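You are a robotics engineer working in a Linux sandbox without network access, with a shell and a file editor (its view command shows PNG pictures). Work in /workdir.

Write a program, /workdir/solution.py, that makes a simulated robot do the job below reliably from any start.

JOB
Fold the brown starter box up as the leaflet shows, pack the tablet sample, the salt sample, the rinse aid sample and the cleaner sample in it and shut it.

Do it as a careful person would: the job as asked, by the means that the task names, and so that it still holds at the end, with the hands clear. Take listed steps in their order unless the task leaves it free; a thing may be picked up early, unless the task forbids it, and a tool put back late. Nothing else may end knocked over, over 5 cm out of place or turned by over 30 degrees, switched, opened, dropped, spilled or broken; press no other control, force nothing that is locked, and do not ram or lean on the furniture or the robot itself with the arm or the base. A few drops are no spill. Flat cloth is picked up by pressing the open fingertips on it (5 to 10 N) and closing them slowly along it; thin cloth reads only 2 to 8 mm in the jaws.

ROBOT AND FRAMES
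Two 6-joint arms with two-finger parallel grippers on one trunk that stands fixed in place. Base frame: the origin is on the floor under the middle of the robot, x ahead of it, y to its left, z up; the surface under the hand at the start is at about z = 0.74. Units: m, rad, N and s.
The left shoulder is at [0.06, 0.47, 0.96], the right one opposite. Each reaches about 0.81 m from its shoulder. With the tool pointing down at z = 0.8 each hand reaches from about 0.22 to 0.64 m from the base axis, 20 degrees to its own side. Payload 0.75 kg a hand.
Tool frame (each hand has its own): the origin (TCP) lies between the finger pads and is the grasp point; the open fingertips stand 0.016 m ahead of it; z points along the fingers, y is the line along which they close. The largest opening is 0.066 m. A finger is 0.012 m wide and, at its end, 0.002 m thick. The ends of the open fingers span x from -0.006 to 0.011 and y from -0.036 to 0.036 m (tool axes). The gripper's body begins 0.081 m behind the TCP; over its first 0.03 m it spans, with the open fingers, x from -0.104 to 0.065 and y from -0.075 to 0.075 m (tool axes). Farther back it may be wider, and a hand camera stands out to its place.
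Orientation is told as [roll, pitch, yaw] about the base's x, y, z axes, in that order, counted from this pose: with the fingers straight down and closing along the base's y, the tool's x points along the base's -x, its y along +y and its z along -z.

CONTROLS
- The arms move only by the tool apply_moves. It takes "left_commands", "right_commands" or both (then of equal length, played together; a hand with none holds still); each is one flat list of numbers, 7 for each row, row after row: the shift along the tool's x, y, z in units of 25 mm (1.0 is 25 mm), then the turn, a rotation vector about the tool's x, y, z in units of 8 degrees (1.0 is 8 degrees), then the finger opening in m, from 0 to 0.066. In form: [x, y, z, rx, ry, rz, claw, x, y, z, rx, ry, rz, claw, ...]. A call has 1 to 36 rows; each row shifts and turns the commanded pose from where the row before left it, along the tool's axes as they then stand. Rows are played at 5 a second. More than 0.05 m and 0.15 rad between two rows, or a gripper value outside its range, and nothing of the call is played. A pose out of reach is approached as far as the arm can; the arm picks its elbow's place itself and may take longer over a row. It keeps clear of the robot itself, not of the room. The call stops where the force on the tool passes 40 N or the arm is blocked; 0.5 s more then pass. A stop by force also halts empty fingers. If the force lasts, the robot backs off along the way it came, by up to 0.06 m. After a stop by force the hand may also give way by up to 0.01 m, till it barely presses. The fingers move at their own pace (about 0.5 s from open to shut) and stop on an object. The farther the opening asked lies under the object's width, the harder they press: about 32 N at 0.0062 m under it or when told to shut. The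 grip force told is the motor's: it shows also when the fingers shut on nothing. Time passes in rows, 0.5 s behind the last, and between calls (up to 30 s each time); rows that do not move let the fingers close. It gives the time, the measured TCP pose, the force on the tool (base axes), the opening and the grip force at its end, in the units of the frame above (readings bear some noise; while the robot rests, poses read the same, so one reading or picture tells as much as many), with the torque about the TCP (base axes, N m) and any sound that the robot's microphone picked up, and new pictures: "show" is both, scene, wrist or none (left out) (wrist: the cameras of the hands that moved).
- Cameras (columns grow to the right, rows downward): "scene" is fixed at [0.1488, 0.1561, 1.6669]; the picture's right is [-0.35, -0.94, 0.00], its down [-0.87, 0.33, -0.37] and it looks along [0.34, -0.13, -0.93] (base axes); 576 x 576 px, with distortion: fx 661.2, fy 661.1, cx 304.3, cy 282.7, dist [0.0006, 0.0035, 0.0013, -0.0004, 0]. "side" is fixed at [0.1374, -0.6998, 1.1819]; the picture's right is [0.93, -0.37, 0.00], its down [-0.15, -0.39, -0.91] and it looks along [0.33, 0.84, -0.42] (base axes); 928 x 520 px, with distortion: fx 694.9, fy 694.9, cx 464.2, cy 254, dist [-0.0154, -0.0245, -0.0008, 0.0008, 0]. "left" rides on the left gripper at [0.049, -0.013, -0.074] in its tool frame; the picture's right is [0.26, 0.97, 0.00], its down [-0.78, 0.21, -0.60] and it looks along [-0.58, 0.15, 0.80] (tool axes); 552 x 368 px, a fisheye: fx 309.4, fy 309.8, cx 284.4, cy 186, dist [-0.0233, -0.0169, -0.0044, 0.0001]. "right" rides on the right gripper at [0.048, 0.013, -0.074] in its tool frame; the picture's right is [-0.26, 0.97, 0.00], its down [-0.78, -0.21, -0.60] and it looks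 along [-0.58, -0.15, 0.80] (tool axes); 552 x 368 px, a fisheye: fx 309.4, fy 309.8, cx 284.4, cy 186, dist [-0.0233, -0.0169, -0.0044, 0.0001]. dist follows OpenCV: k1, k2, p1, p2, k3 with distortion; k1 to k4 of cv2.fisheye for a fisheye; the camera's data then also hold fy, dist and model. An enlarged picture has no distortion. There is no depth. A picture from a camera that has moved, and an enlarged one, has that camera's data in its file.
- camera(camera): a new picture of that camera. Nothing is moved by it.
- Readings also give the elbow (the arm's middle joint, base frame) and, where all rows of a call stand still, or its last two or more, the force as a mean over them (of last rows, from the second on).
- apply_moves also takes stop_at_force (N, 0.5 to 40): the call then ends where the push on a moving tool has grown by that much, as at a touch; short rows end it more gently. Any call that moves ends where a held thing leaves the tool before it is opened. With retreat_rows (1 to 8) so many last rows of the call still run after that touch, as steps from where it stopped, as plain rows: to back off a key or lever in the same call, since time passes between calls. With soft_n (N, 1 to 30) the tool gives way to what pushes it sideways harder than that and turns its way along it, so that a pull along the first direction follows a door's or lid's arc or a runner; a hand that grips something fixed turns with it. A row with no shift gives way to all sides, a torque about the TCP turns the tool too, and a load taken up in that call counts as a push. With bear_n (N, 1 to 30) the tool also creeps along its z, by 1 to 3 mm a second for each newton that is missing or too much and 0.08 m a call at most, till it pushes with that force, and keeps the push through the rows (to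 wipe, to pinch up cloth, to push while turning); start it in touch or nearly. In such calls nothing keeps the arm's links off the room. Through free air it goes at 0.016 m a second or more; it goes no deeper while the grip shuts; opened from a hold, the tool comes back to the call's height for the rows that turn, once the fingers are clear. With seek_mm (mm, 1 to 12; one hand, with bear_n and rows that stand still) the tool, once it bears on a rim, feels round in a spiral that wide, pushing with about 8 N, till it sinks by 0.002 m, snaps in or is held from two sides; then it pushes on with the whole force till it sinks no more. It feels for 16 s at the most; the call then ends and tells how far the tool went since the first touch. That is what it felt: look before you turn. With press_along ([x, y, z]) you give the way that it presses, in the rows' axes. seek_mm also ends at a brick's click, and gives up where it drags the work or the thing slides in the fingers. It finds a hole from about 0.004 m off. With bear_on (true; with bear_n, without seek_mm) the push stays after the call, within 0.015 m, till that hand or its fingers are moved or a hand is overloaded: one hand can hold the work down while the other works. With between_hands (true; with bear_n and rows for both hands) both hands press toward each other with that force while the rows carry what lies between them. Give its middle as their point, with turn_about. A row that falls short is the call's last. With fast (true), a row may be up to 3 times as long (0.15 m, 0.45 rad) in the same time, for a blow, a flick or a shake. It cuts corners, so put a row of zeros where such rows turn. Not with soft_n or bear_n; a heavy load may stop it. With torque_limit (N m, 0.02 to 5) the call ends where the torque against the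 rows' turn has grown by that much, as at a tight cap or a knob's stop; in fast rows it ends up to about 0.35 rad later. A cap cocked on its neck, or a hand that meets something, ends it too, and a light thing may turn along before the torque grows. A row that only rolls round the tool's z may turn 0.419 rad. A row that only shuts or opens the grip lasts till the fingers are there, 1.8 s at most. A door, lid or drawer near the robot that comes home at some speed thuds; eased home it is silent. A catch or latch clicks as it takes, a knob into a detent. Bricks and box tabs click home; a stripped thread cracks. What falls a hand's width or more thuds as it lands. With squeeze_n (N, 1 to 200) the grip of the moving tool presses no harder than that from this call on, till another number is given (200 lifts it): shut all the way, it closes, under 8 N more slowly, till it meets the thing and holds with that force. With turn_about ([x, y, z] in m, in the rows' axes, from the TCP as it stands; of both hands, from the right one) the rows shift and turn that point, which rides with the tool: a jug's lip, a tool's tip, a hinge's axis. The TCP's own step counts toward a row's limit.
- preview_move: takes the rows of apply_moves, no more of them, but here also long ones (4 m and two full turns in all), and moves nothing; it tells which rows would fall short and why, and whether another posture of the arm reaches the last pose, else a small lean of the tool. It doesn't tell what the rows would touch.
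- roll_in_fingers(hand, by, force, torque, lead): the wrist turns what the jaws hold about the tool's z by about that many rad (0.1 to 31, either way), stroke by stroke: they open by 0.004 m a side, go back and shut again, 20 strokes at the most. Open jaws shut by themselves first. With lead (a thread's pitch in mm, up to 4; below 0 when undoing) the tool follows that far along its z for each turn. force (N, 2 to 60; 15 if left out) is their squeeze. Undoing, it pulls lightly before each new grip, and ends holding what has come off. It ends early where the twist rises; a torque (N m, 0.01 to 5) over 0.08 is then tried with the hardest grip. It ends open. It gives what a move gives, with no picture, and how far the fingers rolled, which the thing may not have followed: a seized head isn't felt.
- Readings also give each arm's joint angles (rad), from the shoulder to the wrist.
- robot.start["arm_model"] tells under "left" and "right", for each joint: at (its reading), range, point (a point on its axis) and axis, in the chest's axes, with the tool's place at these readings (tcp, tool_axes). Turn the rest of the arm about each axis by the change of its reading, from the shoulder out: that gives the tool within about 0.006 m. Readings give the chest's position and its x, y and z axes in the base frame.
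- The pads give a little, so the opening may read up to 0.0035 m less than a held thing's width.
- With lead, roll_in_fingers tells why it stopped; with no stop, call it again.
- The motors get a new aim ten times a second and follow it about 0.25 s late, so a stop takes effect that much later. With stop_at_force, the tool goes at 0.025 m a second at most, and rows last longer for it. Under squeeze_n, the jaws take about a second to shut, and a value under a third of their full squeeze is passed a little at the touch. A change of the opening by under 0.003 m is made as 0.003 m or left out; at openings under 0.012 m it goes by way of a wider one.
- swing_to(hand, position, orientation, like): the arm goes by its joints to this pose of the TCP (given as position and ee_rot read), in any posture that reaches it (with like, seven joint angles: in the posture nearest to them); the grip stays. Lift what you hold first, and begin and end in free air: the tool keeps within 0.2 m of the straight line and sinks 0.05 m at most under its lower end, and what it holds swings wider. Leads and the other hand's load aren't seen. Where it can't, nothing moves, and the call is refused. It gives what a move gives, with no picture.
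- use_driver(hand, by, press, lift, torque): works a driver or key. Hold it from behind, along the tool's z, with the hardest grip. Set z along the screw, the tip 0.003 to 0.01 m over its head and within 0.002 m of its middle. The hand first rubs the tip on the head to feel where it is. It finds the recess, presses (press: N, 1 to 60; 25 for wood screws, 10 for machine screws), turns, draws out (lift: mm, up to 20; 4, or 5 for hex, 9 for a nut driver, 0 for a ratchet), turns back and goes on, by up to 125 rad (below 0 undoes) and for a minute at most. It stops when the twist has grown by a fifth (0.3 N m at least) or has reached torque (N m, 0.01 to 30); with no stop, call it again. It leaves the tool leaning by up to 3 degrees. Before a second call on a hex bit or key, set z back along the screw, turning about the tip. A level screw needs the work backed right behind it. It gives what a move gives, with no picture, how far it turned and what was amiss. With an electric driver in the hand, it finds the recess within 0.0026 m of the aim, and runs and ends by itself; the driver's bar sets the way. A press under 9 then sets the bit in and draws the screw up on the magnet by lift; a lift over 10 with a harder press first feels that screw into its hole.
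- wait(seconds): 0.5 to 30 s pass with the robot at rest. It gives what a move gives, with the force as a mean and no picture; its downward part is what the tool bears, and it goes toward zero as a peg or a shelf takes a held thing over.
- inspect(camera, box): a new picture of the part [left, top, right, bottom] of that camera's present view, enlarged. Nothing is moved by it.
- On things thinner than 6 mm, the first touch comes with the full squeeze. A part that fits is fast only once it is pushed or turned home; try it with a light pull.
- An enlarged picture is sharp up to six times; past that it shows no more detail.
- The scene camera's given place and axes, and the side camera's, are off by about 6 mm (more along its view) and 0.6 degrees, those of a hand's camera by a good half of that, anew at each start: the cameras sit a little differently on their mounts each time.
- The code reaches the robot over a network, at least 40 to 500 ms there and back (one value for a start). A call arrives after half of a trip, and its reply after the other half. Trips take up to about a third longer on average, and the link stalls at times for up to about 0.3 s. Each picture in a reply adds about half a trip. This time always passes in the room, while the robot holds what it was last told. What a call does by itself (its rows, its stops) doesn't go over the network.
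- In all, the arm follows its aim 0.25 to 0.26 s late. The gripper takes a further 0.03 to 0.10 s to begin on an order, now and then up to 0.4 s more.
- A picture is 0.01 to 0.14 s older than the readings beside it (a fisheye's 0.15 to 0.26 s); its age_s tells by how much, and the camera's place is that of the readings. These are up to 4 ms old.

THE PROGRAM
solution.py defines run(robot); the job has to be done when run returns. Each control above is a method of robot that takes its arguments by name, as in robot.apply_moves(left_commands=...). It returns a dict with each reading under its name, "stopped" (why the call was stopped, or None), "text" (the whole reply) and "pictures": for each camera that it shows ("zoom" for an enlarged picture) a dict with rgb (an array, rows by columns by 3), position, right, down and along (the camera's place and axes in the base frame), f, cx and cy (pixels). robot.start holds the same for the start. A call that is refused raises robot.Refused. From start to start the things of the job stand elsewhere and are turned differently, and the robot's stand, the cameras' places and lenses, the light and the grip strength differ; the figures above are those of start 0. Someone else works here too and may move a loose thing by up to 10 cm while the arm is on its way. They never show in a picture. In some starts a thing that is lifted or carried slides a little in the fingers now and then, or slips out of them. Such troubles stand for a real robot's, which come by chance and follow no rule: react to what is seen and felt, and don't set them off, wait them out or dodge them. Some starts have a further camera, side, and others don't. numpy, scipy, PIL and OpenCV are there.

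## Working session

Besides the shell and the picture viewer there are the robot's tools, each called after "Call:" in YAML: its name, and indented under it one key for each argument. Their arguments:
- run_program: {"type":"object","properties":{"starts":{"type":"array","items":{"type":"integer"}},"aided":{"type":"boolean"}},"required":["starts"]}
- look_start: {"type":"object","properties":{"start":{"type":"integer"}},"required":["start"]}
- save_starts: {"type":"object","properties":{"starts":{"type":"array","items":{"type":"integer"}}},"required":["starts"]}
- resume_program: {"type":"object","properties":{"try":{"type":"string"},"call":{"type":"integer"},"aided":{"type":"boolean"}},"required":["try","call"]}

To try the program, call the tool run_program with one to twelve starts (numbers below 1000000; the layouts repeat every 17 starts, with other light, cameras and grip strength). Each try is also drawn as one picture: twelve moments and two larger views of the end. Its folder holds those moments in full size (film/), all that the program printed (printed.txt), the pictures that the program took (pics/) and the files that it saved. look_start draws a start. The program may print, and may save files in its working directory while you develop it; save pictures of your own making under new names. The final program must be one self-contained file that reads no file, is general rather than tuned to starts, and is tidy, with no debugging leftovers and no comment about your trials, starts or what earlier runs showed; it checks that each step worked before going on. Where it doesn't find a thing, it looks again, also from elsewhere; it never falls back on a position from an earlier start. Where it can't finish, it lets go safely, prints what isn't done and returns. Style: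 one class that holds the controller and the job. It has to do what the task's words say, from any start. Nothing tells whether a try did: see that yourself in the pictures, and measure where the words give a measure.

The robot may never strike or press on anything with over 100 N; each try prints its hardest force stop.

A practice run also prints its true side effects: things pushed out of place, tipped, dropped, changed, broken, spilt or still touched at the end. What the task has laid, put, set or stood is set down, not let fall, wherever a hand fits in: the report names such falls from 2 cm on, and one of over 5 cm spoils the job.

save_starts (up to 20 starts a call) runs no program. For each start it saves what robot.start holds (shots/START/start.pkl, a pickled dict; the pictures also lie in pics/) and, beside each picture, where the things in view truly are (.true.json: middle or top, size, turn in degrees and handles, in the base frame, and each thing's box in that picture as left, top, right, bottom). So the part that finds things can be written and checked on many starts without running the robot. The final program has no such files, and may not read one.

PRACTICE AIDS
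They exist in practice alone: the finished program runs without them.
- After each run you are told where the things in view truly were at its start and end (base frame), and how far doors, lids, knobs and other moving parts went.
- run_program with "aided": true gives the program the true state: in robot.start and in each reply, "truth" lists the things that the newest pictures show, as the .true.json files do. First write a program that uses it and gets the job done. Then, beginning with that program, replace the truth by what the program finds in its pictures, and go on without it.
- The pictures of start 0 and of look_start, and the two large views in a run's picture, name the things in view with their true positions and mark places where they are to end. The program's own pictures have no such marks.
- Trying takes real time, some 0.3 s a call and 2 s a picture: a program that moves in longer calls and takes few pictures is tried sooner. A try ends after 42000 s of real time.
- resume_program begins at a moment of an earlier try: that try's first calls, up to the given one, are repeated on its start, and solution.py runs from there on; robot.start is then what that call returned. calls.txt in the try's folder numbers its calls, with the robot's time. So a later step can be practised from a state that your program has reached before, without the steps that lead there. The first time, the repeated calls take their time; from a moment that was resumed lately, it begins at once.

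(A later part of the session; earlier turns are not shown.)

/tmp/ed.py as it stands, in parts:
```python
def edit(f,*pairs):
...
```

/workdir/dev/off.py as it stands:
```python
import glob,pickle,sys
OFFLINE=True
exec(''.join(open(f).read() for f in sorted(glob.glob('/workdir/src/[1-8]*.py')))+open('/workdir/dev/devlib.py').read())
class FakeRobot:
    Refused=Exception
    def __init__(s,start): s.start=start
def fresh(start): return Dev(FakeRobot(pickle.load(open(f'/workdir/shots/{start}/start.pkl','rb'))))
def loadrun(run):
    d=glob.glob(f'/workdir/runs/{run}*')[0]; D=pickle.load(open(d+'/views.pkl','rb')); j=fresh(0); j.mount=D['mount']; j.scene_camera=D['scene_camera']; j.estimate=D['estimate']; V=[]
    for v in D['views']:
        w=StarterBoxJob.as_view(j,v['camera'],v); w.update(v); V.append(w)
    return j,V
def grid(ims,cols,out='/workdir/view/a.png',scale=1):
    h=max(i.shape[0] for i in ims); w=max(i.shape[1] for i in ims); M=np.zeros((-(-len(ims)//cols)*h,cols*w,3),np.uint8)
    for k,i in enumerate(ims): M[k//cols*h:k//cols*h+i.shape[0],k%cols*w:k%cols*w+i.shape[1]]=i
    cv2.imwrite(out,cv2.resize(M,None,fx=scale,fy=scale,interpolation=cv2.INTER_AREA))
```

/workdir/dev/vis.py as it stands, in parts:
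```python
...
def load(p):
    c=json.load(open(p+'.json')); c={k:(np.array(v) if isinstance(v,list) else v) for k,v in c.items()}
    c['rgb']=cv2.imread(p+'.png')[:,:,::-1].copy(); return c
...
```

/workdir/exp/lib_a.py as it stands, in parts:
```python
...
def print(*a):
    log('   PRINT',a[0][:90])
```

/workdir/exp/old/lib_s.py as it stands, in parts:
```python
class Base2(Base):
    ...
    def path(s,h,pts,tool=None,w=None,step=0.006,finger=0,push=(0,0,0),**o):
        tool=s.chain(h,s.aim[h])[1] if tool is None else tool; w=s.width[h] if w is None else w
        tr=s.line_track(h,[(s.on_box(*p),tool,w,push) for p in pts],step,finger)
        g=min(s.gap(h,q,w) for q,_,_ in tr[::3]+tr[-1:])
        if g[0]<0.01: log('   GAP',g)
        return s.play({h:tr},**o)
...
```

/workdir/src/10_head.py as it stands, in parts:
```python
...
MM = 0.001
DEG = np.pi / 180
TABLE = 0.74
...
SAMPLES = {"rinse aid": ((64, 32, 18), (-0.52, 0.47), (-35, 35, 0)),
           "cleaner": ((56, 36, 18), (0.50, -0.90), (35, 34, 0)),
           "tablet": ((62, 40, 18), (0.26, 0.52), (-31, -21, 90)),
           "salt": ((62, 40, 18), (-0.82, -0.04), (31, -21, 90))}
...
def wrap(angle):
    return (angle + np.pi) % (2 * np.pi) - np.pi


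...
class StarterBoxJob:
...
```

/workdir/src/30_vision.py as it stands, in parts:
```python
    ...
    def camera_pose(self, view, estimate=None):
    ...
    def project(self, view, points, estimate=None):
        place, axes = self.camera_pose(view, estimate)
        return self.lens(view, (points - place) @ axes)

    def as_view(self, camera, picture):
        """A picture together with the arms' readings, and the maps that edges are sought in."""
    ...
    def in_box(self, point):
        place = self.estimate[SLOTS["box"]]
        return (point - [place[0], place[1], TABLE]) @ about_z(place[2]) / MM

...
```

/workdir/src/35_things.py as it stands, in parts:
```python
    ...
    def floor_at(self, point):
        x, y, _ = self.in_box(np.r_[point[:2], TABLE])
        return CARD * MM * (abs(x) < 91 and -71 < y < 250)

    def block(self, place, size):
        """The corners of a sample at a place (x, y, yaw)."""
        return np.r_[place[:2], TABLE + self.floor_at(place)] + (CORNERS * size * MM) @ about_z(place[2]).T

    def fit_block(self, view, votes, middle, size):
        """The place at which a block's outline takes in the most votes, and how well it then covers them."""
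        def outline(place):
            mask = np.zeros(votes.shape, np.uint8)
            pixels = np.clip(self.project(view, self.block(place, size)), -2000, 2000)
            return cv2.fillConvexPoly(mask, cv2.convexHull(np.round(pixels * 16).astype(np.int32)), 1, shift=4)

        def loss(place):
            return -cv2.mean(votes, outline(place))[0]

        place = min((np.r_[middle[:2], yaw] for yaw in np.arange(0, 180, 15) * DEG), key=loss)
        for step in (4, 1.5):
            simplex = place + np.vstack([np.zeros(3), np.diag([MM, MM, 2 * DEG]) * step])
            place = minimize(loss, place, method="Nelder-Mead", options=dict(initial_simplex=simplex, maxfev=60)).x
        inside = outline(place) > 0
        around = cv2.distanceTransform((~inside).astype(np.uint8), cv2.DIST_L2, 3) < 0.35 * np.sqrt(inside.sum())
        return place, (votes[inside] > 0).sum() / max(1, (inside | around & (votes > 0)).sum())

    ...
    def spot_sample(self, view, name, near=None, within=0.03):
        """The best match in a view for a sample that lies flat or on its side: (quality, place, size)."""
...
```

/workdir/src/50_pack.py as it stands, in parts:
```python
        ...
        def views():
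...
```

```bash
cd /workdir; sed -n 260,499p src/30_vision.py; cat dev/mk.py; cat exp/all.py
```

```text
        """Move the free unknowns till the model's edges lie on those in the views; returns the last pairing."""
        index = np.arange(len(SPREAD))
        columns = np.concatenate([index[SLOTS[name]] for name in free])
        prior = self.estimate.copy() if prior is None else prior
        spread = SPREAD if spread is None else spread
        matches = []
        for reach in reaches:
            for view in views:
                view["hidden"] = self.hidden_by_arms(view)
            matches = [self.match_card(view, reach, panels) for view in views]
            if fingers:
                matches += [self.match_fingers(view, reach) for view in views if view["camera"] in free[:2]
                            and view["camera"] != "scene"]
            matches = [match for match in matches if match and match["found"].any()]
            scale = max(0.7, reach / 6)
            for match in matches:
                base = match["misses"](self.estimate)
                idle = np.concatenate([index[SLOTS[name]] for name in ("left", "right", "scene")
                                       if name != match["view"]["camera"]])
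                match["slope"] = np.stack([base * 0 if column in idle else
                                           (match["misses"](self.estimate + 1e-5 * (index == column)) - base) / 1e-5
                                           for column in columns], 1)
            for _ in range(4):
                normal = np.diag(spread[columns] ** -2.0)
                pull = (self.estimate - prior)[columns] * spread[columns] ** -2.0
                for match in matches:
                    misses = match["misses"](self.estimate)
                    weights = match["weights"] * match["found"] / (1 + (misses / scale) ** 2) / (3 * scale) ** 2
                    normal += match["slope"].T @ (match["slope"] * weights[:, None])
                    pull += match["slope"].T @ (weights * misses)
                self.estimate[columns] -= np.linalg.solve(normal, pull)
        for match in matches:
            match["good"] = match["found"] & (np.abs(match["misses"](self.estimate)) < 1.5)
        return matches

    @staticmethod
    def agreement(matches):
        """The share of the model's visible edge points that the pictures bear out."""
        return sum(match["weights"] @ match["good"] for match in matches) / max(20, sum(match["weights"].sum() for match in matches))

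    def table_map(self, view, image, height, cell, x_range=(0.12, 0.86), y_range=(-0.55, 0.55)):
        """An image redrawn as a map of the level at that height above the table: rows along x, columns along y."""
        x, y = np.meshgrid(np.arange(*x_range, cell), np.arange(*y_range, cell), indexing="ij")
        pixels = self.project(view, np.stack([x, y, np.full_like(x, TABLE + height)], -1))
        inside = ((pixels > 0) & (pixels < np.array(image.shape[1::-1]) - 1)).all(-1)
        return self.sample(image, pixels), inside, x, y

    def spot_box(self, view, swings):
        """Search the table for the outline of the box as it stands, turned by any of some angles."""
        cell, area = 0.004, ((0.0, 0.86), (-0.7, 0.7))
        brown, inside, x, y = self.table_map(view, view["brown"], 0.0, cell, *area)
        inside &= self.table_map(view, self.hidden_by_arms(view), 0.0, cell, *area)[0] == 0
        if self.shades is None:
            self.shades = np.percentile(brown[inside & (x > 0.3) & (x < 0.65) & (np.abs(y) < 0.22)], (15, 85))
        card = np.clip((brown - self.shades.mean()) / np.ptp(self.shades) * 4, -1, 1) * (inside & (x > 0.22))
        eye, trial, best = self.camera_pose(view)[0], self.estimate.copy(), (-np.inf,)
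        for yaw in self.yaw() + np.array(swings) * DEG:
            trial[SLOTS["box"]][2] = yaw
            centre, shape = trial[SLOTS["box"]][:2] + about_z(yaw)[:2, 1] * 0.059, np.zeros((131, 131), np.uint8)
            for corners in self.panel_corners(trial):
                corners = eye[:2] + (corners - eye)[:, :2] * (TABLE - eye[2]) / (corners - eye)[:, 2:]
                cv2.fillPoly(shape, [np.round(((corners - centre) / cell + 65)[:, ::-1] * 8).astype(np.int32)], 1, shift=3)
            pattern = 2.0 * shape - cv2.dilate(shape, np.ones((9, 9), np.uint8))
            pattern -= 0.7 * cv2.erode(shape, np.ones((9, 9), np.uint8))
            score = cv2.filter2D(card.astype(np.float32), -1, pattern.astype(np.float32), borderType=cv2.BORDER_CONSTANT)
            at = np.unravel_index(score.argmax(), score.shape)
            best = max(best, (score[at], *(np.array([x[at], y[at]]) - about_z(yaw)[:2, 1] * 0.059), wrap(yaw)))
        self.estimate[SLOTS["box"]] = best[1:]

    def evidence(self, views, estimate):
        """How well the views bear out the edges that the box would show."""
        total = 0.0
        for view in views:
            _, kinds, weights, pixels, normals, offsets = self.visible_edges(view, estimate)
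            if len(kinds):
                strength = self.edge_strength(view, kinds, (pixels + normals * offsets[:, None])[:, None], normals)
                total += weights @ (np.tanh(np.maximum(strength[:, 0], 0)) - 0.3)
        return total

    def firm_panels(self, names):
        """The panels that stay where they are if the named ones turn."""
        return [name for name in PANELS if not any(name in self.carried(other) for other in names)]

    def place_box(self, view, firm):
        """Fit the box's place to the edges of some panels, both from where it is expected and from a search."""
        expected, fits = self.estimate.copy(), []
        for search in (False, True):
            self.estimate = expected.copy()
            if search:
                self.spot_box(view, range(-36, 37, 3))
            matches = self.refine([view], ["box"], (12, 8, 5, 4, 3), panels=firm)
            fits.append((self.evidence([view], self.estimate), self.agreement(matches), self.estimate))
        _, agreement, self.estimate = max(fits, key=lambda fit: fit[0])
        return agreement

    def scan_fold(self, views, name, expected):
        """Set a panel to the angle with the best evidence, less the surprise at that angle."""
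        _, pivot, axis, _, _ = PANELS[name]
        radius = max(np.abs((np.array(PANELS[part][3]) - pivot) @ axis[::-1]).max() for part in self.carried(name))
        lowest, trial = (-46 if name.startswith(("ear", "rear")) else -2) * DEG, self.estimate.copy()
        angles = np.clip(self.estimate[SLOTS[name]] + np.arange(-60, 61) * 1.6 / radius, lowest, 125 * DEG)

        def merit(angle):
            trial[SLOTS[name]] = angle
            return self.evidence(views, trial) - 2 * np.log1p(((angle - expected) / (15 * DEG)) ** 2)

        self.estimate[SLOTS[name]] = max(np.unique(angles), key=merit)

    def fit_folds(self, views, names):
        """Find the angles of the named panels and follow the others that stand up. Each hand's view may be a little off."""
        prior, spread = self.estimate.copy(), SPREAD.copy()
        cameras = [view["camera"] + " camera" for view in views[1:]]
        raised = [name for name in FOLDS if self.angle(name) > 25 and name not in names]
        for name in raised:
            spread[SLOTS[name]] = 3 * DEG
        for name in cameras:
            spread[SLOTS[name]] = [3 * MM] * 3 + [0.8 * DEG] * 3
        if cameras:
            self.refine(views[1:], cameras, (10, 6, 4), prior, spread, self.firm_panels(names))
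        aligned, fits = self.estimate, []
        for shape in [{}] + [shape for shape in SHAPES if set(shape) <= set(names)]:
            self.estimate = aligned.copy()
            for name, angle in shape.items():
                self.estimate[SLOTS[name]] = angle * DEG
            for _ in range(1 + (len(names) > 1)):
                for name in names:
                    self.scan_fold(views, name, prior[SLOTS[name]][0])
                matches = self.refine(views, ["box", *cameras, *raised, *names], (4, 3), prior, spread)
            fits.append((self.evidence(views, self.estimate), self.agreement(matches), self.estimate))
        _, agreement, self.estimate = max(fits, key=lambda fit: fit[0])
        self.note_fit()
        for name in cameras:
            self.estimate[SLOTS[name]] = prior[SLOTS[name]]
        return agreement

    def note_fit(self):
        pass

    def view_box(self):
        card = np.vstack(self.panel_corners())
        middle = (card.min(0) + card.max(0)) / 2
        return self.look("scene", middle, max(0.42, 2 * np.linalg.norm(card - middle, axis=1).max() + 0.07))

    def find_box(self, firm):
        """Look for the box where it is expected, then all over the table, from above and with the hands' cameras.

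        Returns a close view from above."""
        expected = self.estimate.copy()
        for camera in (None, "scene", *HANDS):
            if camera:
                self.estimate = expected.copy()
                for view in [self.look(camera)] if camera == "scene" else self.glance(camera, self.on_box(0, 0, 0), 0.36):
                    self.spot_box(view, range(-90, 91, 3))
            before, view = self.on_box(0, 0, 0), self.view_box()
            agreement = self.place_box(view, firm)
            if np.linalg.norm(self.on_box(0, 0, 0) - before) > 0.03:
                view = self.view_box()
                agreement = self.place_box(view, firm)
            if agreement > 0.4:
                return view
        raise Unfinished("finding the box again")

    def check(self):
        """See from above where the box lies now, and from both hands too how its doubtful panels stand."""
        names, self.doubtful = self.doubtful, []
        views, frames = [self.find_box(self.firm_panels(names))], self.panel_frames()
        centres = [frames[name][0] + frames[name][1] @ self.grids[name].mean(0) for name in names]
        for hand in HANDS if names else ():
            views += self.glance(hand, 0.7 * np.mean(centres, 0) + 0.3 * self.on_box(0, 0, 0), least_tilt=30)
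        self.fit_folds(views, names)

    def survey_postures(self, hand):
        """Postures that show the blank to a hand's camera while they exercise every joint."""
        side, middle = SIDE[hand], self.on_box(0, 50, 0)
        for heading, tilt, roll, distance in ((50, 8, -110, 0.17), (95, 35, -130, 0.13), (50, 42, -70, 0.13),
                                              (5, 35, -10, 0.13), (50, 0, -10, 0.10), (100, 35, -20, 0.16),
                                              (50, 40, 40, 0.19), (5, 30, 100, 0.12), (50, 8, 100, 0.18),
                                              (95, 30, 70, 0.12)):
            tool = attitude(-side * heading, tilt, -side * roll)
            point = middle - tool[:, 2] * distance
            point[0] = max(point[0], 0.29)
            point[2] = max(point[2], TABLE + 0.11)
            for _ in range(20):
                q = self.posture(hand, point, tool)
                if self.in_range(q) and q[2] > 0.6:
                    yield q
                    break
                point = point + unit((SHOULDER[hand] - point) * [0.3, 1, 0]) * 0.012

    def calibrate(self):
        """Find the blank, and from views of it the true joint angles and the true places of the cameras."""
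        for _ in range(3):
            self.back_off()
            self.set_offsets(np.zeros(len(SPREAD)))
            view, self.shades = self.look("scene"), None
            self.spot_box(view, range(0, 360, 3))
            self.refine([view], ["box"], (10, 6, 4, 3))
            views = [self.look("scene", self.on_box(0, 59, 0), 0.56)]
            for hand in HANDS:
                for q in self.survey_postures(hand):
                    views += self.view_from(hand, q)
                self.back_off()
            prior = np.zeros(len(SPREAD))
            prior[SLOTS["box"]] = self.estimate[SLOTS["box"]]
            matches = self.refine(views, [*HANDS, "scene", "box"], (60, 45, 30, 18, 10, 6, 4, 3), prior, fingers=True)
            fitted, self.estimate = self.estimate, prior
            self.set_offsets(fitted)
            if len(views) > 14 and self.agreement(matches) > 0.8:
                return
        raise Unfinished("finding the blank")

    def set_offsets(self, estimate):
        """Take on a new estimate; the arms' aims are counted in the true joint angles, so they move with it."""
        for hand in HANDS:
            self.aim[hand] = self.aim[hand] + (estimate - self.estimate)[SLOTS[hand]][:6]
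        self.estimate = estimate

    def view_from(self, hand, q):
        """The view of a hand's camera from a posture; in a list, which is empty if the arm does not get there."""
        try:
            self.set_width(hand, OPEN)
            self.swing(hand, q)
        except (Setback, self.robot.Refused):
            return []
        self.reply = self.robot.wait(seconds=0.5)
        return [self.look(hand)]

    def glance(self, hand, point, distance=0.29, least_tilt=20):
        """Views of a point from a hand's camera, above all that stands up."""
        top = self.card_points()[:, 2].max(initial=TABLE + 0.05) + 0.045
        for tilt in [*range(least_tilt, 61, 5), *range(least_tilt, 0, -5)]:
            tool = attitude(self.bearing(hand, point), tilt)
            sight = tool @ [-np.sin(20 * DEG), 0, np.cos(20 * DEG)]
            tip = point - sight * distance + tool @ (FINGERTIP - self.mount[hand][0])
            q = self.posture(hand, tip - sight * max(0, top - tip[2]) / -sight[2], tool)
            if self.in_range(q) and q[2] > 0.65:
                break
        views = self.view_from(hand, q)
        self.back_off()
        return views
"""mk.py exp.py [run_dir checkpoint]: builds solution.py for a practice run"""
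import sys,glob,pickle,base64,zlib
src=''.join(open(f).read() for f in sorted(glob.glob('src/[1-8]*.py')))+open('dev/devlib.py').read()+''.join(open(f).read() for f in sorted(glob.glob('exp/lib_*.py')))+open(sys.argv[1]).read()
st='None'
if len(sys.argv)>2:
    d=glob.glob(f'runs/{sys.argv[2]}'+('' if '_' in sys.argv[2] else '*'))[0]; b=open(f'{d}/ck_{sys.argv[3]}.pkl','rb').read(); st=f'__import__("base64").b64decode({base64.b64encode(b)!r})'
    print('resume',d,'call',pickle.loads(b)['_n'])
src+=f'\ndef run(robot): devrun(robot,Exp,{st})\n'
compile(src,'s','exec'); open('solution.py','w').write(src)
class Exp(Base):
    def main(s):
        if not s.ops: s.calibrate(); s.survey_table()
        if s.angle('wing+')<12 and s.angle('wing-')<12: s.fold_tray()
        if s.angle('back')<10: s.fold_lid(); s.fill()
        s.shut(); log('DONE')
```

```bash
cd /workdir; cat exp/lib_a.py | head -150; cat dev/ck.py; cat dev/brief.py; grep -il "slip" runs/*/*.txt | head; ls runs | tail -12; ls runs/110_start5 | head -50
```

```text
class Base(Dev):
    verbose=0; only=None; cracks=False; aided=True
    def __init__(s,*a): super().__init__(*a); s.sidecam=getattr(s,'sidecam',None); s.notes=[]; s.checks=[]; s.ops=getattr(s,'ops',0)
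    def note_choice(s,hand,cost,finger,stops,poses,lacks):
        if s.verbose: log('  choice',hand,'cost %.0f'%cost,'lacks',lacks.round(0),'at',s.in_box(stops[0][0]).round(0),'z',(stops[0][1][:,2]@about_z(s.yaw())).round(2),'q',np.degrees(poses[0][0]).round(0))
        if (cost>15 or lacks.sum()>4) and cost<90: s.notes.append('%s%.0f%s'%(hand[0],cost,lacks.round().astype(int).tolist() if lacks.sum()>1 else ''))
    def peek(s,P=None,size=.2):
        s.look('scene',s.on_box(0,0,0) if P is None else P,size); f=s.robot.fresh
        return {k:round(x['now']) for k,x in f.items() if 'now' in x and abs(x['now'])>1.5 and (s.only is None or k in s.only)}
    def trace(s,hand,stops,finger=0,step=.005,most=5.0,extra=FREE):
        for st in stops:
            extra=super().trace(hand,[st],finger,step,most,extra)
            if s.verbose>2: s.side(st[0],.2)
            if s.verbose: log('    ',s.in_box(st[0]).round(0),'lag',((st[0]-s.tip(hand,finger))@about_z(s.yaw())/MM).round(0),'x',(extra@about_z(s.yaw())).round(1),'w%.0f'%(s.reply[hand+'_width']*1e3),'F',np.round(s.reply[hand+'_contact_force']).astype(int),'q',np.degrees(s.aim[hand]).round().astype(int),s.peek(st[0]) if s.verbose>1 else '')
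        if s.aided and s.doubtful: s.notes.append('held '+' '.join('%s%d'%kv for kv in s.peek(stops[-1][0]).items() if kv[0] in s.doubtful))
        return extra
    def note_step(s):
        if s.aided: s.notes.append('top '+' '.join('%s%d'%kv for kv in s.peek(None,.5).items() if abs(kv[1]-s.angle(kv[0]))>2.5))
    def note_clamp(s,h,t): s.notes.append('%d:%.0f'%(t,s.reply[h+'_width']*1e3))
    def note_seen(s,n,q,p): s.notes.append('seen %.2f %s'%(q,None if p is None else ((p-s.samples[n][0])*[1e3,1e3,57]).round().astype(int).tolist()))
    def note_fit(s): s.fitted=s.estimate.copy()
    def place_box(s,*a): s.placed=super().place_box(*a); return s.placed
    def fit_folds(s,views,names):
        a=super().fit_folds(views,names); est=s.estimate.copy(); before=s.expected; err=''
        if 'box' in s.robot.T:
            s.adopt(); truth=s.estimate; s.estimate=est; e=est-truth; e[32]=wrap(e[32])
            err=' '.join('%s%+.0f'%(k,e[SLOTS[k]][0]/DEG) for k in names if abs(e[SLOTS[k]][0])>3.5*DEG)
            if np.abs(e[30:33]*[1e3,1e3,100]).max()>2: err+=' %s'%(e[30:33]*[1e3,1e3,57]).round().astype(int).tolist()
            if err: err='ERR '+err
        else: truth=est
        s.checks.append(dict(views=[i for i,v in enumerate(s.views) if any(v['rgb'] is w['rgb'] for w in views)],names=list(names),before=before,truth=truth,est=est,fresh=set(s.robot.recent),op=s.op,samples=dict(s.samples)))
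        b=s.estimate[SLOTS['box']]; d=(b-before[SLOTS['box']]); d[2]=wrap(d[2]); far=np.abs(d*[1e3,1e3,100]).max()>4
        log('%2d c%d t%.0f %s'%(s.ops,s.robot.n,s.reply['time'],s.op),'|',' '.join(s.notes),'=>',' '.join('%s%.0f'%(k,s.angle(k)) for k in FOLDS if abs(s.estimate-s.last)[SLOTS[k]]>3*DEG),'@%.0f,%.0f,%.0f'%(b[0]*1e3,b[1]*1e3,b[2]/DEG) if s.op=='drag' or far else '','d%s'%(d*[1e3,1e3,57]).round().astype(int).tolist() if far and s.op!='drag' else '','a%.2f/%.2f'%(s.placed,a) if min(a,s.placed)<.75 else '',err)
        s.notes=[]; s.op=''
    def check(s):
        s.robot.recent=set(); s.expected=s.estimate.copy(); super().check(); s.last=s.estimate.copy(); s.checkpoint(str(s.ops)); s.ops+=1
    def calibrate(s):
        super().calibrate(); s.last=s.estimate.copy(); s.op='cal'; s.aided='box' in s.robot.T; s.check()
def _tag(name):
    def f(s,*a,**k):
        s.op=' '.join([name]+[str(x) for x in a if isinstance(x,str) and x not in HANDS]); return getattr(StarterBoxJob,name)(s,*a,**k)
    setattr(Base,name,f)
for _n in('drag','pry','tilt_box','fold_over','fold_ear','roll_front','pack','pull_sample','raise_back','shut_lid'): _tag(_n)
def print(*a):
    log('   PRINT',a[0][:90])
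exec(open('/workdir/dev/off.py').read())
def log(*a): builtins.print(*a)
class Halt(Exception): pass
class Off(Dev):
    def note_choice(s,hand,cost,finger,stops,poses,lacks):
        if getattr(s,'quiet',0): return
        print('  choice',hand,'cost %.0f'%cost,'lacks',lacks.round(0),'at',s.in_box(stops[0][0]).round(0),'z',(stops[0][1][:,2]@about_z(s.yaw())).round(2))
        for q,w in poses[::2]: print('      q',np.degrees(q).round(0))
    def play(s,*a,**k): raise Halt()
    def swing(s,*a,**k): raise Halt()
def ck(run,n,cls=Off):
    d=glob.glob(f'/workdir/runs/{run}*')[0]
    return cls(FakeRobot({}),open(f'{d}/ck_{n}.pkl','rb').read())
def plan(f,*a):
    try: f(*a)
    except Halt: pass
"""brief.py n: one short line per run"""
import sys,glob,re
for d in sorted(glob.glob('/workdir/runs/*'))[-int(sys.argv[1]):]:
    out=[]
    for l in open(d+'/log.txt'):
        m=re.match(r'\s*(\d+) c(\d+) t(\d+) (.*?) \|(.*)=>(.*)',l)
        if m:
            op=m[4].split(); n=op[0] if op else '-'; res=m[6].split('ERR')[0].split(); tgt=op[1] if len(op)>1 else ''
            short={'fold_over':'F','fold_ear':'E','tilt_box':'T','roll_front':'ROLL','drag':'d','pull_sample':'pull','pack':'P'}.get(n,n)
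            if n in('fold_over','fold_ear','tilt_box'): r=tgt+''.join(x[len(tgt):] for x in res if x.startswith(tgt))
            elif n in('pack','pull_sample'): r=tgt[:3]
            elif n in('drag','cal'): r=''
            else: r=','.join(x for x in res if x[0] not in '@d' and x[0].isalpha() and not x.startswith(('ear','rear','a0','ERR')) and not re.search('[a-z][+-]\\d+$',x[:0]))
            cost=' '.join(re.findall(r'\b[lr]\d\d+(?:\[[^\]]*\])?',m[5])).replace(' ','')
            out.append(f'{m[1]}{short}:{r}'.rstrip(':')+(f'({cost})' if cost else '')+(' ERR('+m[6].split('ERR ')[1].strip().replace(' ','')+')' if 'ERR' in m[6] else '')+''.join(' '+x for x in res if x[:2]=='a0'))
        elif 'STOP' in l: out.append('STOP'+('(left)' if 'left the' in l else ''))
        elif 'TEXT' in l:
            x='click' if 'click' in l else 'body' if 'body' in l else 'reach' if 'reach' in l else l.split(None,3)[3][:30].strip()
            if out[-1:]!=[x]: out.append(x)
        else: out.append(l.strip()[:110])
    print(d.split('/')[-1],' '.join(out))
108_start4
109_start4
110_start1
110_start11
110_start13
110_start14
110_start15
110_start2
110_start3
110_start5
110_start6
110_start8
calls.txt
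ck_0.pkl
ck_1.pkl
ck_10.pkl
ck_11.pkl
ck_12.pkl
ck_13.pkl
ck_14.pkl
ck_15.pkl
ck_16.pkl
ck_17.pkl
ck_18.pkl
ck_19.pkl
ck_2.pkl
ck_20.pkl
ck_21.pkl
ck_22.pkl
ck_23.pkl
ck_24.pkl
ck_25.pkl
ck_26.pkl
ck_27.pkl
ck_28.pkl
ck_29.pkl
ck_3.pkl
ck_30.pkl
ck_31.pkl
ck_32.pkl
ck_33.pkl
ck_34.pkl
ck_35.pkl
ck_36.pkl
ck_37.pkl
ck_38.pkl
ck_39.pkl
ck_4.pkl
ck_40.pkl
ck_41.pkl
ck_42.pkl
ck_5.pkl
ck_6.pkl
ck_7.pkl
ck_8.pkl
ck_9.pkl
film
film.png
log.txt
pics
printed.txt
solution.py
```

```bash
cd /workdir; python3 - <<'E'
import json,glob,numpy as np
for s in range(17):
    f=glob.glob(f'shots/{s}/**/*scene*.true.json',recursive=True)
    if not f: print(s,'none'); continue
    t=json.load(open(f[0]))
    t=t if isinstance(t,list) else t.get('things',t)
    out=[]
    for o in t:
        p=o.get('middle') or o.get('top')
        if 'sample' in o['name']:
            d=min(np.hypot(p[0]-0.06,p[1]-0.47),np.hypot(p[0]-0.06,p[1]+0.47))
            out.append(f"{o['name'][:6]} {p[0]:.2f},{p[1]:+.2f} d{d:.2f}")
    print(s,' | '.join(out))
E
```

```text
Traceback (most recent call last):
  File "<stdin>", line 11, in <module>
TypeError: 'NoneType' object is not subscriptable
```

```bash
cd /workdir; cat dev/devlib.py | cut -c1-220; python3 - <<'E'
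import json,glob,numpy as np
for s in range(17):
    f=glob.glob(f'shots/{s}/**/*scene*.true.json',recursive=True)
    if not f: print(s,'none'); continue
    t=json.load(open(f[0]))
    t=t if isinstance(t,list) else t.get('things',t)
    out=[]
    for o in t:
        if 'sample' in o['name']:
            p=[v for k,v in o.items() if k in('middle','top','at','position','centre')]
            if not p: print(o); break
            p=p[0]
            d=min(np.hypot(p[0]-0.06,p[1]-0.47),np.hypot(p[0]-0.06,p[1]+0.47))
            out.append(f"{o['name'][:4]} {p[0]:.2f},{p[1]:+.2f} d{d:.2f}")
    print(s,' | '.join(out))
    if not out: break
E
```

```text
import pickle, builtins, time
np.set_printoptions(precision=2,suppress=True,linewidth=200)
_LOG=open('log.txt','w') if not globals().get('OFFLINE') else None
def log(*a): builtins.print(*a,file=_LOG,flush=True)
TN={'front wall':'front','wall top':'top','inner wall':'inner','back wall':'back','lid':'lid','lid flap':'flap'}
for _s,_m in(('right','+'),('left','-')): TN.update({_s+' side':'side'+_m,_s+' front ear':'ear'+_m,_s+' back ear':'rear'+_m,_s+' lid wing':'wing'+_m})
class Spy:
    def __init__(s,r,n=0): s.r=r; s.n=n; s.start=r.start; s.Refused=r.Refused; s.T={}; s.fresh={}; s.recent=set(); s.note(r.start)
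    def look_near(s,j): pass
    def note(s,r):
        t=r.get('truth') or []
        if isinstance(t,dict): t=t['things']
        s.fresh={}
        for x in t:
            n=x['name'].replace('brown starter box ',''); s.fresh[TN.get(n,n.replace('brown starter ',''))]=x
        s.T.update(s.fresh); s.recent|=set(s.fresh)
    def __getattr__(s,k):
        def f(**a):
            r=getattr(s.r,k)(**a); s.n+=1
            if r.get('pictures'): s.note(r)
            if r.get('stopped'): log('   STOP call',s.n,r['stopped'][:75])
            for l in r.get('text','').split('\n'):
                if any(w in l for w in('sound','heard','click','short','microphone','reach')): log('   TEXT call',s.n,l.replace('approached as far as the arm can','')[:130])
            return r
        return f
KEEP=('estimate','sent','aim','heading','trim','push','width','mount','scene_camera')
class Dev(StarterBoxJob):
    def __init__(s,robot,state=None):
        s.shots=0; s.views=[]
        if state is None: super().__init__(Spy(robot))
        else:
            st=pickle.loads(state); s.__dict__.update(st); s.robot=Spy(robot,st['_n']); s.robot.T={**st.get('_T',{}),**s.robot.T}; s.rims=s.card_rims(); s.slabs=s.card_slabs(); s.grids=s.panel_grids()
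            s.scene_camera['rgb']=np.zeros((576,576,3),np.uint8)
    def checkpoint(s,name):
        st={k:v for k,v in s.__dict__.items() if k not in('robot','edges','rims','slabs','grids','views','shots','checks')}; st['_n']=s.robot.n; st['_T']=s.robot.T
        st['scene_camera']={k:v for k,v in s.scene_camera.items() if k!='rgb'}; st['reply']={k:v for k,v in s.reply.items() if k not in('pictures','arm_model','truth')}
        open(f'ck_{name}.pkl','wb').write(pickle.dumps(st))
    def as_view(s,camera,picture):
        v=super().as_view(camera,picture); s.views.append(dict({k:x for k,x in v.items() if k not in('brown','light','dark','hidden')},T=dict(s.robot.T),fresh=list(s.robot.fresh),est=s.estimate.copy(),n=s.robot.n)); retu
    def dump(s): pickle.dump(dict(views=s.views,mount=s.mount,scene_camera=s.scene_camera,estimate=s.estimate,checks=getattr(s,'checks',[])),open('views.pkl','wb'))
    def rep(s,h,f=0,tag=''):
        q=s.joints(h); p=s.in_box(s.tip(h,f)); a=s.in_box(s.tip(h,f,s.aim[h],s.width[h]))
        log('t%.0f c%d'%(s.reply['time'],s.robot.n),tag,h,'aim',a.round(1),'tip',p.round(1),'dq',np.degrees(q-s.aim[h]).round(1),'F',s.reply[h+'_contact_force'],'w',s.reply[h+'_width'])
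    def truth(s,P=None,size=0.36,tag=''):
        v=s.look('scene',s.on_box(0,0,0) if P is None else P,size); t=s.robot.fresh
        log('   TRUE',tag,{k:x['now'] for k,x in t.items() if 'now' in x and abs(x['now'])>0.5},[t['box'][k] for k in('centre','yaw','tilt')] if 'box' in t else ''); return v
    def adopt(s):
        T=s.robot.T; b=T['box']; yaw=b['yaw']*DEG
        if not hasattr(s,'gauge'): s.gauge=(s.estimate[SLOTS['box']][:2]-b['centre'][:2]) if not getattr(s,'ops',0) else np.array([.003,.001])
        s.estimate[SLOTS['box']]=[*(s.gauge+b['centre'][:2]),yaw]
        for k in FOLDS:
            if k in s.robot.recent: s.estimate[SLOTS[k]]=T[k]['now']*DEG
    def side(s,P,size):
        c=s.sidecam; d=np.array(P)-c['position']; z=d@c['along']
        u=c['cx']+c['f']*(d@c['right'])/z; v=c['cy']+c['f']*(d@c['down'])/z
        H,W=520,928; hh=size/2*c['f']/z; hw=hh*W/H
        u=np.clip(u,hw,W-hw); v=np.clip(v,hh,H-hh)
        return s.robot.inspect(camera='side',box=[int(u-hw),int(v-hh),int(u+hw),int(v+hh)])
    def overlay(s,view,matches=(),scale=1,arms=False,wire=False):
        im=cv2.resize(np.ascontiguousarray(view['rgb'][:,:,::-1]),None,fx=scale,fy=scale,interpolation=cv2.INTER_CUBIC)
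        px=lambda q:(int((q[0]+.5)*scale),int((q[1]+.5)*scale))
        if arms:
            m=cv2.resize(s.hidden_by_arms(view),None,fx=scale,fy=scale)>0.5; cs,_=cv2.findContours(m.astype(np.uint8),cv2.RETR_LIST,cv2.CHAIN_APPROX_NONE); cv2.drawContours(im,cs,-1,(255,255,0),1)
        if wire:
            for n,(sh,ax) in s.panel_frames().items():
                c=np.array(PANELS[n][3],float); c=np.vstack([np.linspace(a,b,6) for a,b in zip(c,np.roll(c,-1,0))]); P=sh+np.c_[c,c[:,0]*0]*MM@ax.T
                cv2.polylines(im,[np.array([px(q) for q in s.project(view,P)])],True,(255,255,255),1)
        for m in matches:
            if m['view'] is view:
                for q,g,f in zip(m['targets'],m['good'],m['found']): cv2.circle(im,px(q),1,(0,255,0) if g else (0,0,255) if f else (255,0,0),-1)
        return im
def devrun(robot,cls,state=None):
    d=cls(robot,state)
    if state is None and 'side' in robot.start['pictures']: d.sidecam={k:v for k,v in robot.start['pictures']['side'].items() if k!='rgb'}
    try: d.main()
    except Exception:
        import traceback; log(traceback.format_exc()[-500:] if not isinstance(__import__('sys').exc_info()[1],Unfinished) else 'UNFINISHED'); builtins.print('EXC')
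    finally: d.dump()
0 tabl 0.61,+0.24 d0.59 | salt 0.63,+0.07 d0.69 | rins 0.63,-0.10 d0.68 | clea 0.54,-0.17 d0.56
1 tabl 0.58,+0.26 d0.57 | salt 0.63,+0.13 d0.66 | rins 0.59,-0.03 d0.69 | clea 0.61,-0.14 d0.64
2 tabl 0.67,+0.16 d0.68 | salt 0.63,-0.10 d0.68 | rins 0.55,+0.07 d0.64 | clea 0.67,-0.22 d0.66
3 tabl 0.61,-0.08 d0.67 | salt 0.60,+0.04 d0.69 | rins 0.68,-0.17 d0.69 | clea 0.59,-0.26 d0.58
4 tabl 0.55,+0.24 d0.54 | salt 0.62,+0.12 d0.66 | rins 0.55,-0.09 d0.62 | clea 0.67,-0.12 d0.70
5 tabl 0.61,+0.15 d0.64 | salt 0.56,+0.04 d0.66 | rins 0.60,-0.10 d0.66 | clea 0.66,-0.31 d0.62
6 tabl 0.62,+0.14 d0.65 | salt 0.64,+0.24 d0.62 | rins 0.59,-0.09 d0.65 | clea 0.56,-0.17 d0.58
7 tabl 0.58,+0.18 d0.60 | salt 0.56,-0.20 d0.57 | rins 0.57,+0.08 d0.65 | clea 0.65,-0.22 d0.64
8 tabl 0.67,-0.12 d0.70 | salt 0.53,+0.20 d0.54 | rins 0.59,-0.01 d0.70 | clea 0.63,-0.21 d0.63
9 tabl 0.66,+0.22 d0.65 | salt 0.66,+0.12 d0.69 | rins 0.59,-0.12 d0.64 | clea 0.68,-0.16 d0.69
10 tabl 0.66,+0.25 d0.63 | salt 0.63,+0.14 d0.66 | rins 0.67,-0.16 d0.69 | clea 0.73,-0.25 d0.70
11 tabl 0.53,+0.12 d0.59 | salt 0.55,+0.02 d0.67 | rins 0.60,-0.07 d0.67 | clea 0.56,-0.21 d0.56
12 tabl 0.62,+0.27 d0.59 | salt 0.64,+0.18 d0.65 | rins 0.64,-0.11 d0.68 | clea 0.63,+0.06 d0.70
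13 tabl 0.59,+0.17 d0.61 | salt 0.60,-0.08 d0.66 | rins 0.61,-0.18 d0.62 | clea 0.63,-0.27 d0.61
14 tabl 0.69,+0.32 d0.65 | salt 0.63,+0.23 d0.62 | rins 0.51,-0.21 d0.52 | clea 0.64,-0.14 d0.67
15 tabl 0.62,+0.22 d0.62 | salt 0.67,+0.13 d0.70 | rins 0.62,-0.11 d0.67 | clea 0.59,-0.04 d0.68
16 tabl 0.57,+0.23 d0.56 | salt 0.63,-0.08 d0.69 | rins 0.64,-0.15 d0.66 | clea 0.62,+0.07 d0.69
```

```bash
cd /workdir; cat dev/off.py | cut -c1-200; grep -n "pack" runs/110_start13/log.txt runs/110_start14/log.txt | cut -c1-200
```

```text
import glob,pickle,sys
OFFLINE=True
exec(''.join(open(f).read() for f in sorted(glob.glob('/workdir/src/[1-8]*.py')))+open('/workdir/dev/devlib.py').read())
class FakeRobot:
    Refused=Exception
    def __init__(s,start): s.start=start
def fresh(start): return Dev(FakeRobot(pickle.load(open(f'/workdir/shots/{start}/start.pkl','rb'))))
def loadrun(run):
    d=glob.glob(f'/workdir/runs/{run}*')[0]; D=pickle.load(open(d+'/views.pkl','rb')); j=fresh(0); j.mount=D['mount']; j.scene_camera=D['scene_camera']; j.estimate=D['estimate']; V=[]
    for v in D['views']:
        w=StarterBoxJob.as_view(j,v['camera'],v); w.update(v); V.append(w)
    return j,V
def grid(ims,cols,out='/workdir/view/a.png',scale=1):
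    h=max(i.shape[0] for i in ims); w=max(i.shape[1] for i in ims); M=np.zeros((-(-len(ims)//cols)*h,cols*w,3),np.uint8)
    for k,i in enumerate(ims): M[k//cols*h:k//cols*h+i.shape[0],k%cols*w:k%cols*w+i.shape[1]]=i
    cv2.imwrite(out,cv2.resize(M,None,fx=scale,fy=scale,interpolation=cv2.INTER_AREA))
runs/110_start13/log.txt:33:29 c976 t2018 pack rinse aid | seen 0.96 [0, -1, 0] =>     
runs/110_start13/log.txt:34:30 c998 t2062 pack cleaner | seen 0.95 [0, -2, 0] =>     
runs/110_start13/log.txt:35:31 c1018 t2103 pack tablet | seen 0.98 [2, 0, 0] =>     
runs/110_start13/log.txt:36:32 c1038 t2138 pack tablet | seen 0.95 [-1, -7, 3] =>     
runs/110_start13/log.txt:37:33 c1060 t2182 pack salt | seen 0.94 [1, -1, -2] =>     
runs/110_start14/log.txt:33:30 c953 t1786 pack rinse aid | seen 0.97 [0, 0, 0] =>     
runs/110_start14/log.txt:35:32 c982 t1842 pack cleaner | seen 0.96 [0, 0, -1] =>     
runs/110_start14/log.txt:36:33 c1004 t1882 pack tablet | seen 0.97 [3, 0, 0] =>     
runs/110_start14/log.txt:37:34 c1025 t1915 pack tablet | seen 0.94 [-1, -7, 3] =>     
runs/110_start14/log.txt:38:35 c1044 t1951 pack salt | seen 0.99 [2, -1, -1] =>     
runs/110_start14/log.txt:39:36 c1065 t1983 pack salt | seen 0.92 [-2, -8, 2] =>     
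```

```bash
cd /workdir; export OMP_NUM_THREADS=1 OPENBLAS_NUM_THREADS=1; cat > dev/t_in.py <<'E'
exec(open('/workdir/dev/off.py').read())
ims=[]
for run,n,name in(('110_start13',1018,'tablet'),('110_start14',1044,'salt'),('110_start14',1004,'tablet')):
    j,V=loadrun(run)
    v=[v for v in V if v['camera']=='scene' and n-3<=v['n']<=n][0]; j.estimate=v['est']
    q,p,size=j.spot_sample(v,name); t=[x for k,x in v['T'].items() if name in k][0]
    print(run,v['n'],q,size,j.in_box(np.r_[p[:2],TABLE]),{k:t[k] for k in t if k!='box'})
    im=cv2.resize(np.ascontiguousarray(v['rgb'][:,:,::-1]),None,fx=2,fy=2,interpolation=cv2.INTER_CUBIC)
    px=j.project(v,j.block(p,size))*2
    for a in px: cv2.circle(im,tuple(a.astype(int)),2,(255,255,255),-1)
    c=px.mean(0).astype(int); ims.append(im[max(0,c[1]-200):c[1]+200,max(0,c[0]-200):c[0]+200])
grid(ims,3)
E
python3 dev/t_in.py
```

```text
110_start13 1017 0.8897797854319593 (62, 40, 18) [-31.84 -25.84   0.  ] {'name': 'tablet sample', 'centre': [0.422, 0.079, 0.752], 'size': [0.062, 0.04, 0.018], 'yaw': -90.0, 'tilt': 0, 'foot_top_z': [0.743, 0.761]}
110_start14 1043 0.8849123667116068 (62, 40, 18) [ 30.12 -28.25   0.  ] {'name': 'salt sample', 'centre': [0.364, 0.081, 0.752], 'size': [0.062, 0.04, 0.018], 'yaw': 89.0, 'tilt': 0, 'foot_top_z': [0.743, 0.761]}
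110_start14 1003 0.9053853754940712 (62, 40, 18) [-29.62 -27.48   0.  ] {'name': 'tablet sample', 'centre': [0.424, 0.081, 0.752], 'size': [0.062, 0.04, 0.018], 'yaw': -91.0, 'tilt': 0, 'foot_top_z': [0.743, 0.761]}
```

View /workdir/view/a.png

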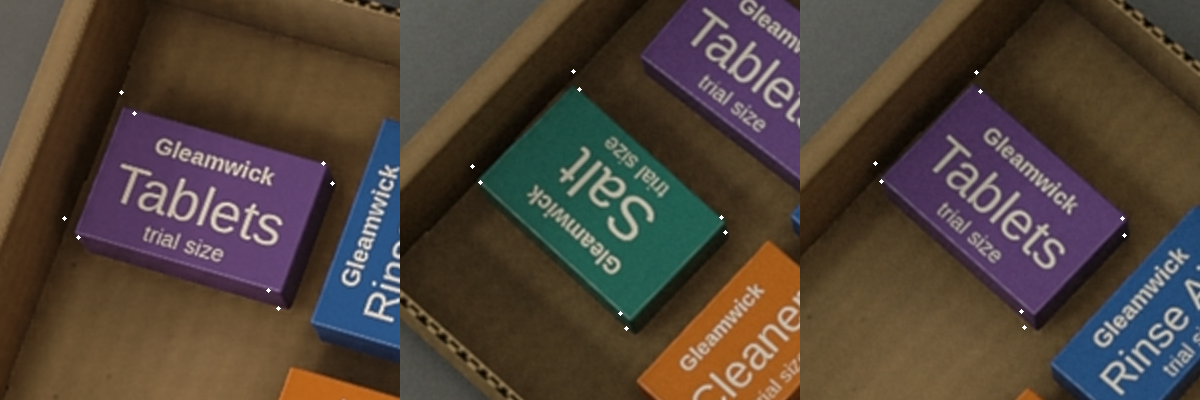

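```bash
cd /workdir; export OMP_NUM_THREADS=1 OPENBLAS_NUM_THREADS=1; cat dev/ed.py; cat > dev/t_in.py <<'E'
exec(open('/workdir/dev/off.py').read())
import time
rows=[]
for run in sys.argv[1:]:
    d=glob.glob(f'/workdir/runs/{run}')[0]; D=pickle.load(open(d+'/views.pkl','rb')); j=fresh(0); j.mount=D['mount']; j.scene_camera=D['scene_camera']
    used={i for c in D['checks'] for i in c['views']}; done=set()
    for i,v0 in enumerate(D['views']):
        if i in used or i<22: continue
        j.estimate=v0['est']; v=None
        for name in SAMPLES:
            k=name+' sample'
            if k not in v0['fresh']: continue
            t=v0['T'][k]; c=np.array(t['centre']); px=j.project(v0,c); h,w=v0['rgb'].shape[:2]
            if np.abs(px/[w,h]-.5).max()>(.12 if v0['camera']=='scene' else .3) or (v0['camera']!='scene' and np.linalg.norm(j.camera_pose(v0)[0]-c)>.17): continue
            key=(name,v0['camera'],tuple(c))
            if key in done: continue
            done.add(key)
            if v is None: v=StarterBoxJob.as_view(j,v0['camera'],v0); v.update(v0)
            t0=time.time(); q,p,size=j.spot_sample(v,name,c,.04); dt=time.time()-t0
            if p is None: print(run,i,name,'none'); continue
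            b=v0['T']['box']; g=j.estimate[30:32]-b['centre'][:2] if v0['n']>100 else D['checks'][0]['est'][30:32]-D['checks'][0]['views'][0]*0-v0['T']['box']['centre'][:2]
            e=(p[:2]-c[:2]-g)/MM; ey=wrap(2*(p[2]-t['yaw']*DEG))/2/DEG
            rows.append((v0['camera']=='scene',j.floor_at(c)>0,*e,ey,q,dt,size[2]==18))
R=np.array(rows)
for sc in(1,0):
  for ins in(0,1):
    r=R[(R[:,0]==sc)&(R[:,1]==ins)]
    if len(r): print('scene' if sc else 'wrist','in' if ins else 'out',len(r),'mean',r[:,2:5].mean(0),'sd',r[:,2:5].std(0),'max',np.abs(r[:,2:5]).max(0),'q',r[:,5].min().round(2),r[:,5].mean().round(2),'t',r[:,6].mean().round(2),'flat',r[:,7].mean())
E
python3 dev/t_in.py 110_start1 110_start2 110_start3 110_start6 110_start8 110_start11 110_start13 110_start14 110_start5 110_start15
python3 - <<'E'
import sys; sys.path.insert(0,'dev')
from ed import edit
edit('src/35_things.py',('        def outline(place):','        place = min((np.r_'),'''        lenient = np.maximum(votes, -0.2)
        strict = votes - lenient

        def outline(place, corners=slice(None)):
            mask = np.zeros(votes.shape, np.uint8)
            pixels = np.clip(self.project(view, self.block(place, size)[corners]), -2000, 2000)
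            return cv2.fillConvexPoly(mask, cv2.convexHull(np.round(pixels * 16).astype(np.int32)), 1, shift=4)

        def loss(place):
            """The sides may lie in deep shade: only on the top does a wrong colour count in full."""
            return -cv2.mean(lenient, outline(place))[0] - 0.8 * cv2.mean(strict, outline(place, slice(1, None, 2)))[0]

''')
E
sed -n '/def fit_block/,/def blobs_of/p' src/35_things.py
```

```text
def edit(f,*pairs):
    s=open(f).read()
    for a,b in zip(pairs[::2],pairs[1::2]):
        if isinstance(a,tuple):
            i=s.index(a[0]); k=s.index(a[1],i) if a[1] else len(s); s=s[:i]+b+s[k:]
        else:
            assert s.count(a)==1,(s.count(a),a); s=s.replace(a,b)
    open(f,'w').write(s)
110_start1 155 cleaner none
110_start1 155 salt none
110_start1 156 rinse aid none
110_start1 156 cleaner none
110_start1 156 tablet none
110_start1 157 tablet none
110_start2 151 rinse aid none
110_start2 151 cleaner none
110_start2 151 tablet none
110_start2 151 salt none
110_start2 152 rinse aid none
110_start2 152 cleaner none
110_start2 153 tablet none
110_start3 150 rinse aid none
110_start3 150 cleaner none
110_start3 150 tablet none
110_start3 150 salt none
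110_start3 151 rinse aid none
110_start3 151 cleaner none
110_start3 151 tablet none
110_start3 151 salt none
110_start3 152 tablet none
110_start6 146 rinse aid none
110_start6 147 rinse aid none
110_start6 147 cleaner none
110_start6 147 tablet none
110_start6 147 salt none
110_start6 148 rinse aid none
110_start6 148 cleaner none
110_start6 148 tablet none
110_start6 149 tablet none
110_start8 150 rinse aid none
110_start8 151 cleaner none
110_start8 151 tablet none
110_start8 151 salt none
110_start8 152 rinse aid none
110_start8 152 cleaner none
110_start8 152 tablet none
110_start8 152 salt none
110_start8 153 tablet none
110_start11 161 rinse aid none
110_start11 161 cleaner none
110_start11 161 tablet none
110_start11 161 salt none
110_start11 162 rinse aid none
110_start11 162 cleaner none
110_start11 162 tablet none
110_start11 162 salt none
110_start13 147 rinse aid none
110_start13 148 rinse aid none
110_start13 148 cleaner none
110_start13 148 tablet none
110_start13 148 salt none
110_start13 149 rinse aid none
110_start13 149 cleaner none
110_start13 149 tablet none
110_start13 149 salt none
110_start13 150 tablet none
110_start14 150 rinse aid none
110_start14 150 cleaner none
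110_start14 150 tablet none
110_start14 150 salt none
110_start14 151 rinse aid none
110_start14 158 cleaner none
110_start14 158 tablet none
110_start14 158 salt none
110_start14 159 tablet none
110_start14 159 salt none
scene out 57 mean [ 0.83 -2.39  0.01] sd [ 8.62 21.52  0.78] max [ 39.24 112.81   2.48] q 0.79 0.97 t 0.09 flat 1.0
scene in 49 mean [ 0.54  2.14 -0.12] sd [ 1.   12.25  1.9 ] max [ 5.36 86.77  5.89] q 0.41 0.91 t 0.13 flat 1.0
wrist out 30 mean [-0.26 -0.44 -0.21] sd [1.52 1.64 0.6 ] max [4.93 4.3  1.28] q 0.94 0.97 t 0.07 flat 1.0
wrist in 10 mean [ 0.35 -4.9   0.34] sd [1.17 1.06 1.7 ] max [2.86 6.67 3.98] q 0.57 0.84 t 0.12 flat 1.0
    def fit_block(self, view, votes, middle, size):
        """The place at which a block's outline takes in the most votes, and how well it then covers them."""
        lenient = np.maximum(votes, -0.2)
        strict = votes - lenient

        def outline(place, corners=slice(None)):
            mask = np.zeros(votes.shape, np.uint8)
            pixels = np.clip(self.project(view, self.block(place, size)[corners]), -2000, 2000)
            return cv2.fillConvexPoly(mask, cv2.convexHull(np.round(pixels * 16).astype(np.int32)), 1, shift=4)

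        def loss(place):
            """The sides may lie in deep shade: only on the top does a wrong colour count in full."""
            return -cv2.mean(lenient, outline(place))[0] - 0.8 * cv2.mean(strict, outline(place, slice(1, None, 2)))[0]

        place = min((np.r_[middle[:2], yaw] for yaw in np.arange(0, 180, 15) * DEG), key=loss)
        for step in (4, 1.5):
            simplex = place + np.vstack([np.zeros(3), np.diag([MM, MM, 2 * DEG]) * step])
            place = minimize(loss, place, method="Nelder-Mead", options=dict(initial_simplex=simplex, maxfev=60)).x
        inside = outline(place) > 0
        around = cv2.distanceTransform((~inside).astype(np.uint8), cv2.DIST_L2, 3) < 0.35 * np.sqrt(inside.sum())
        return place, (votes[inside] > 0).sum() / max(1, (inside | around & (votes > 0)).sum())

    def blobs_of(self, view, colour):
```

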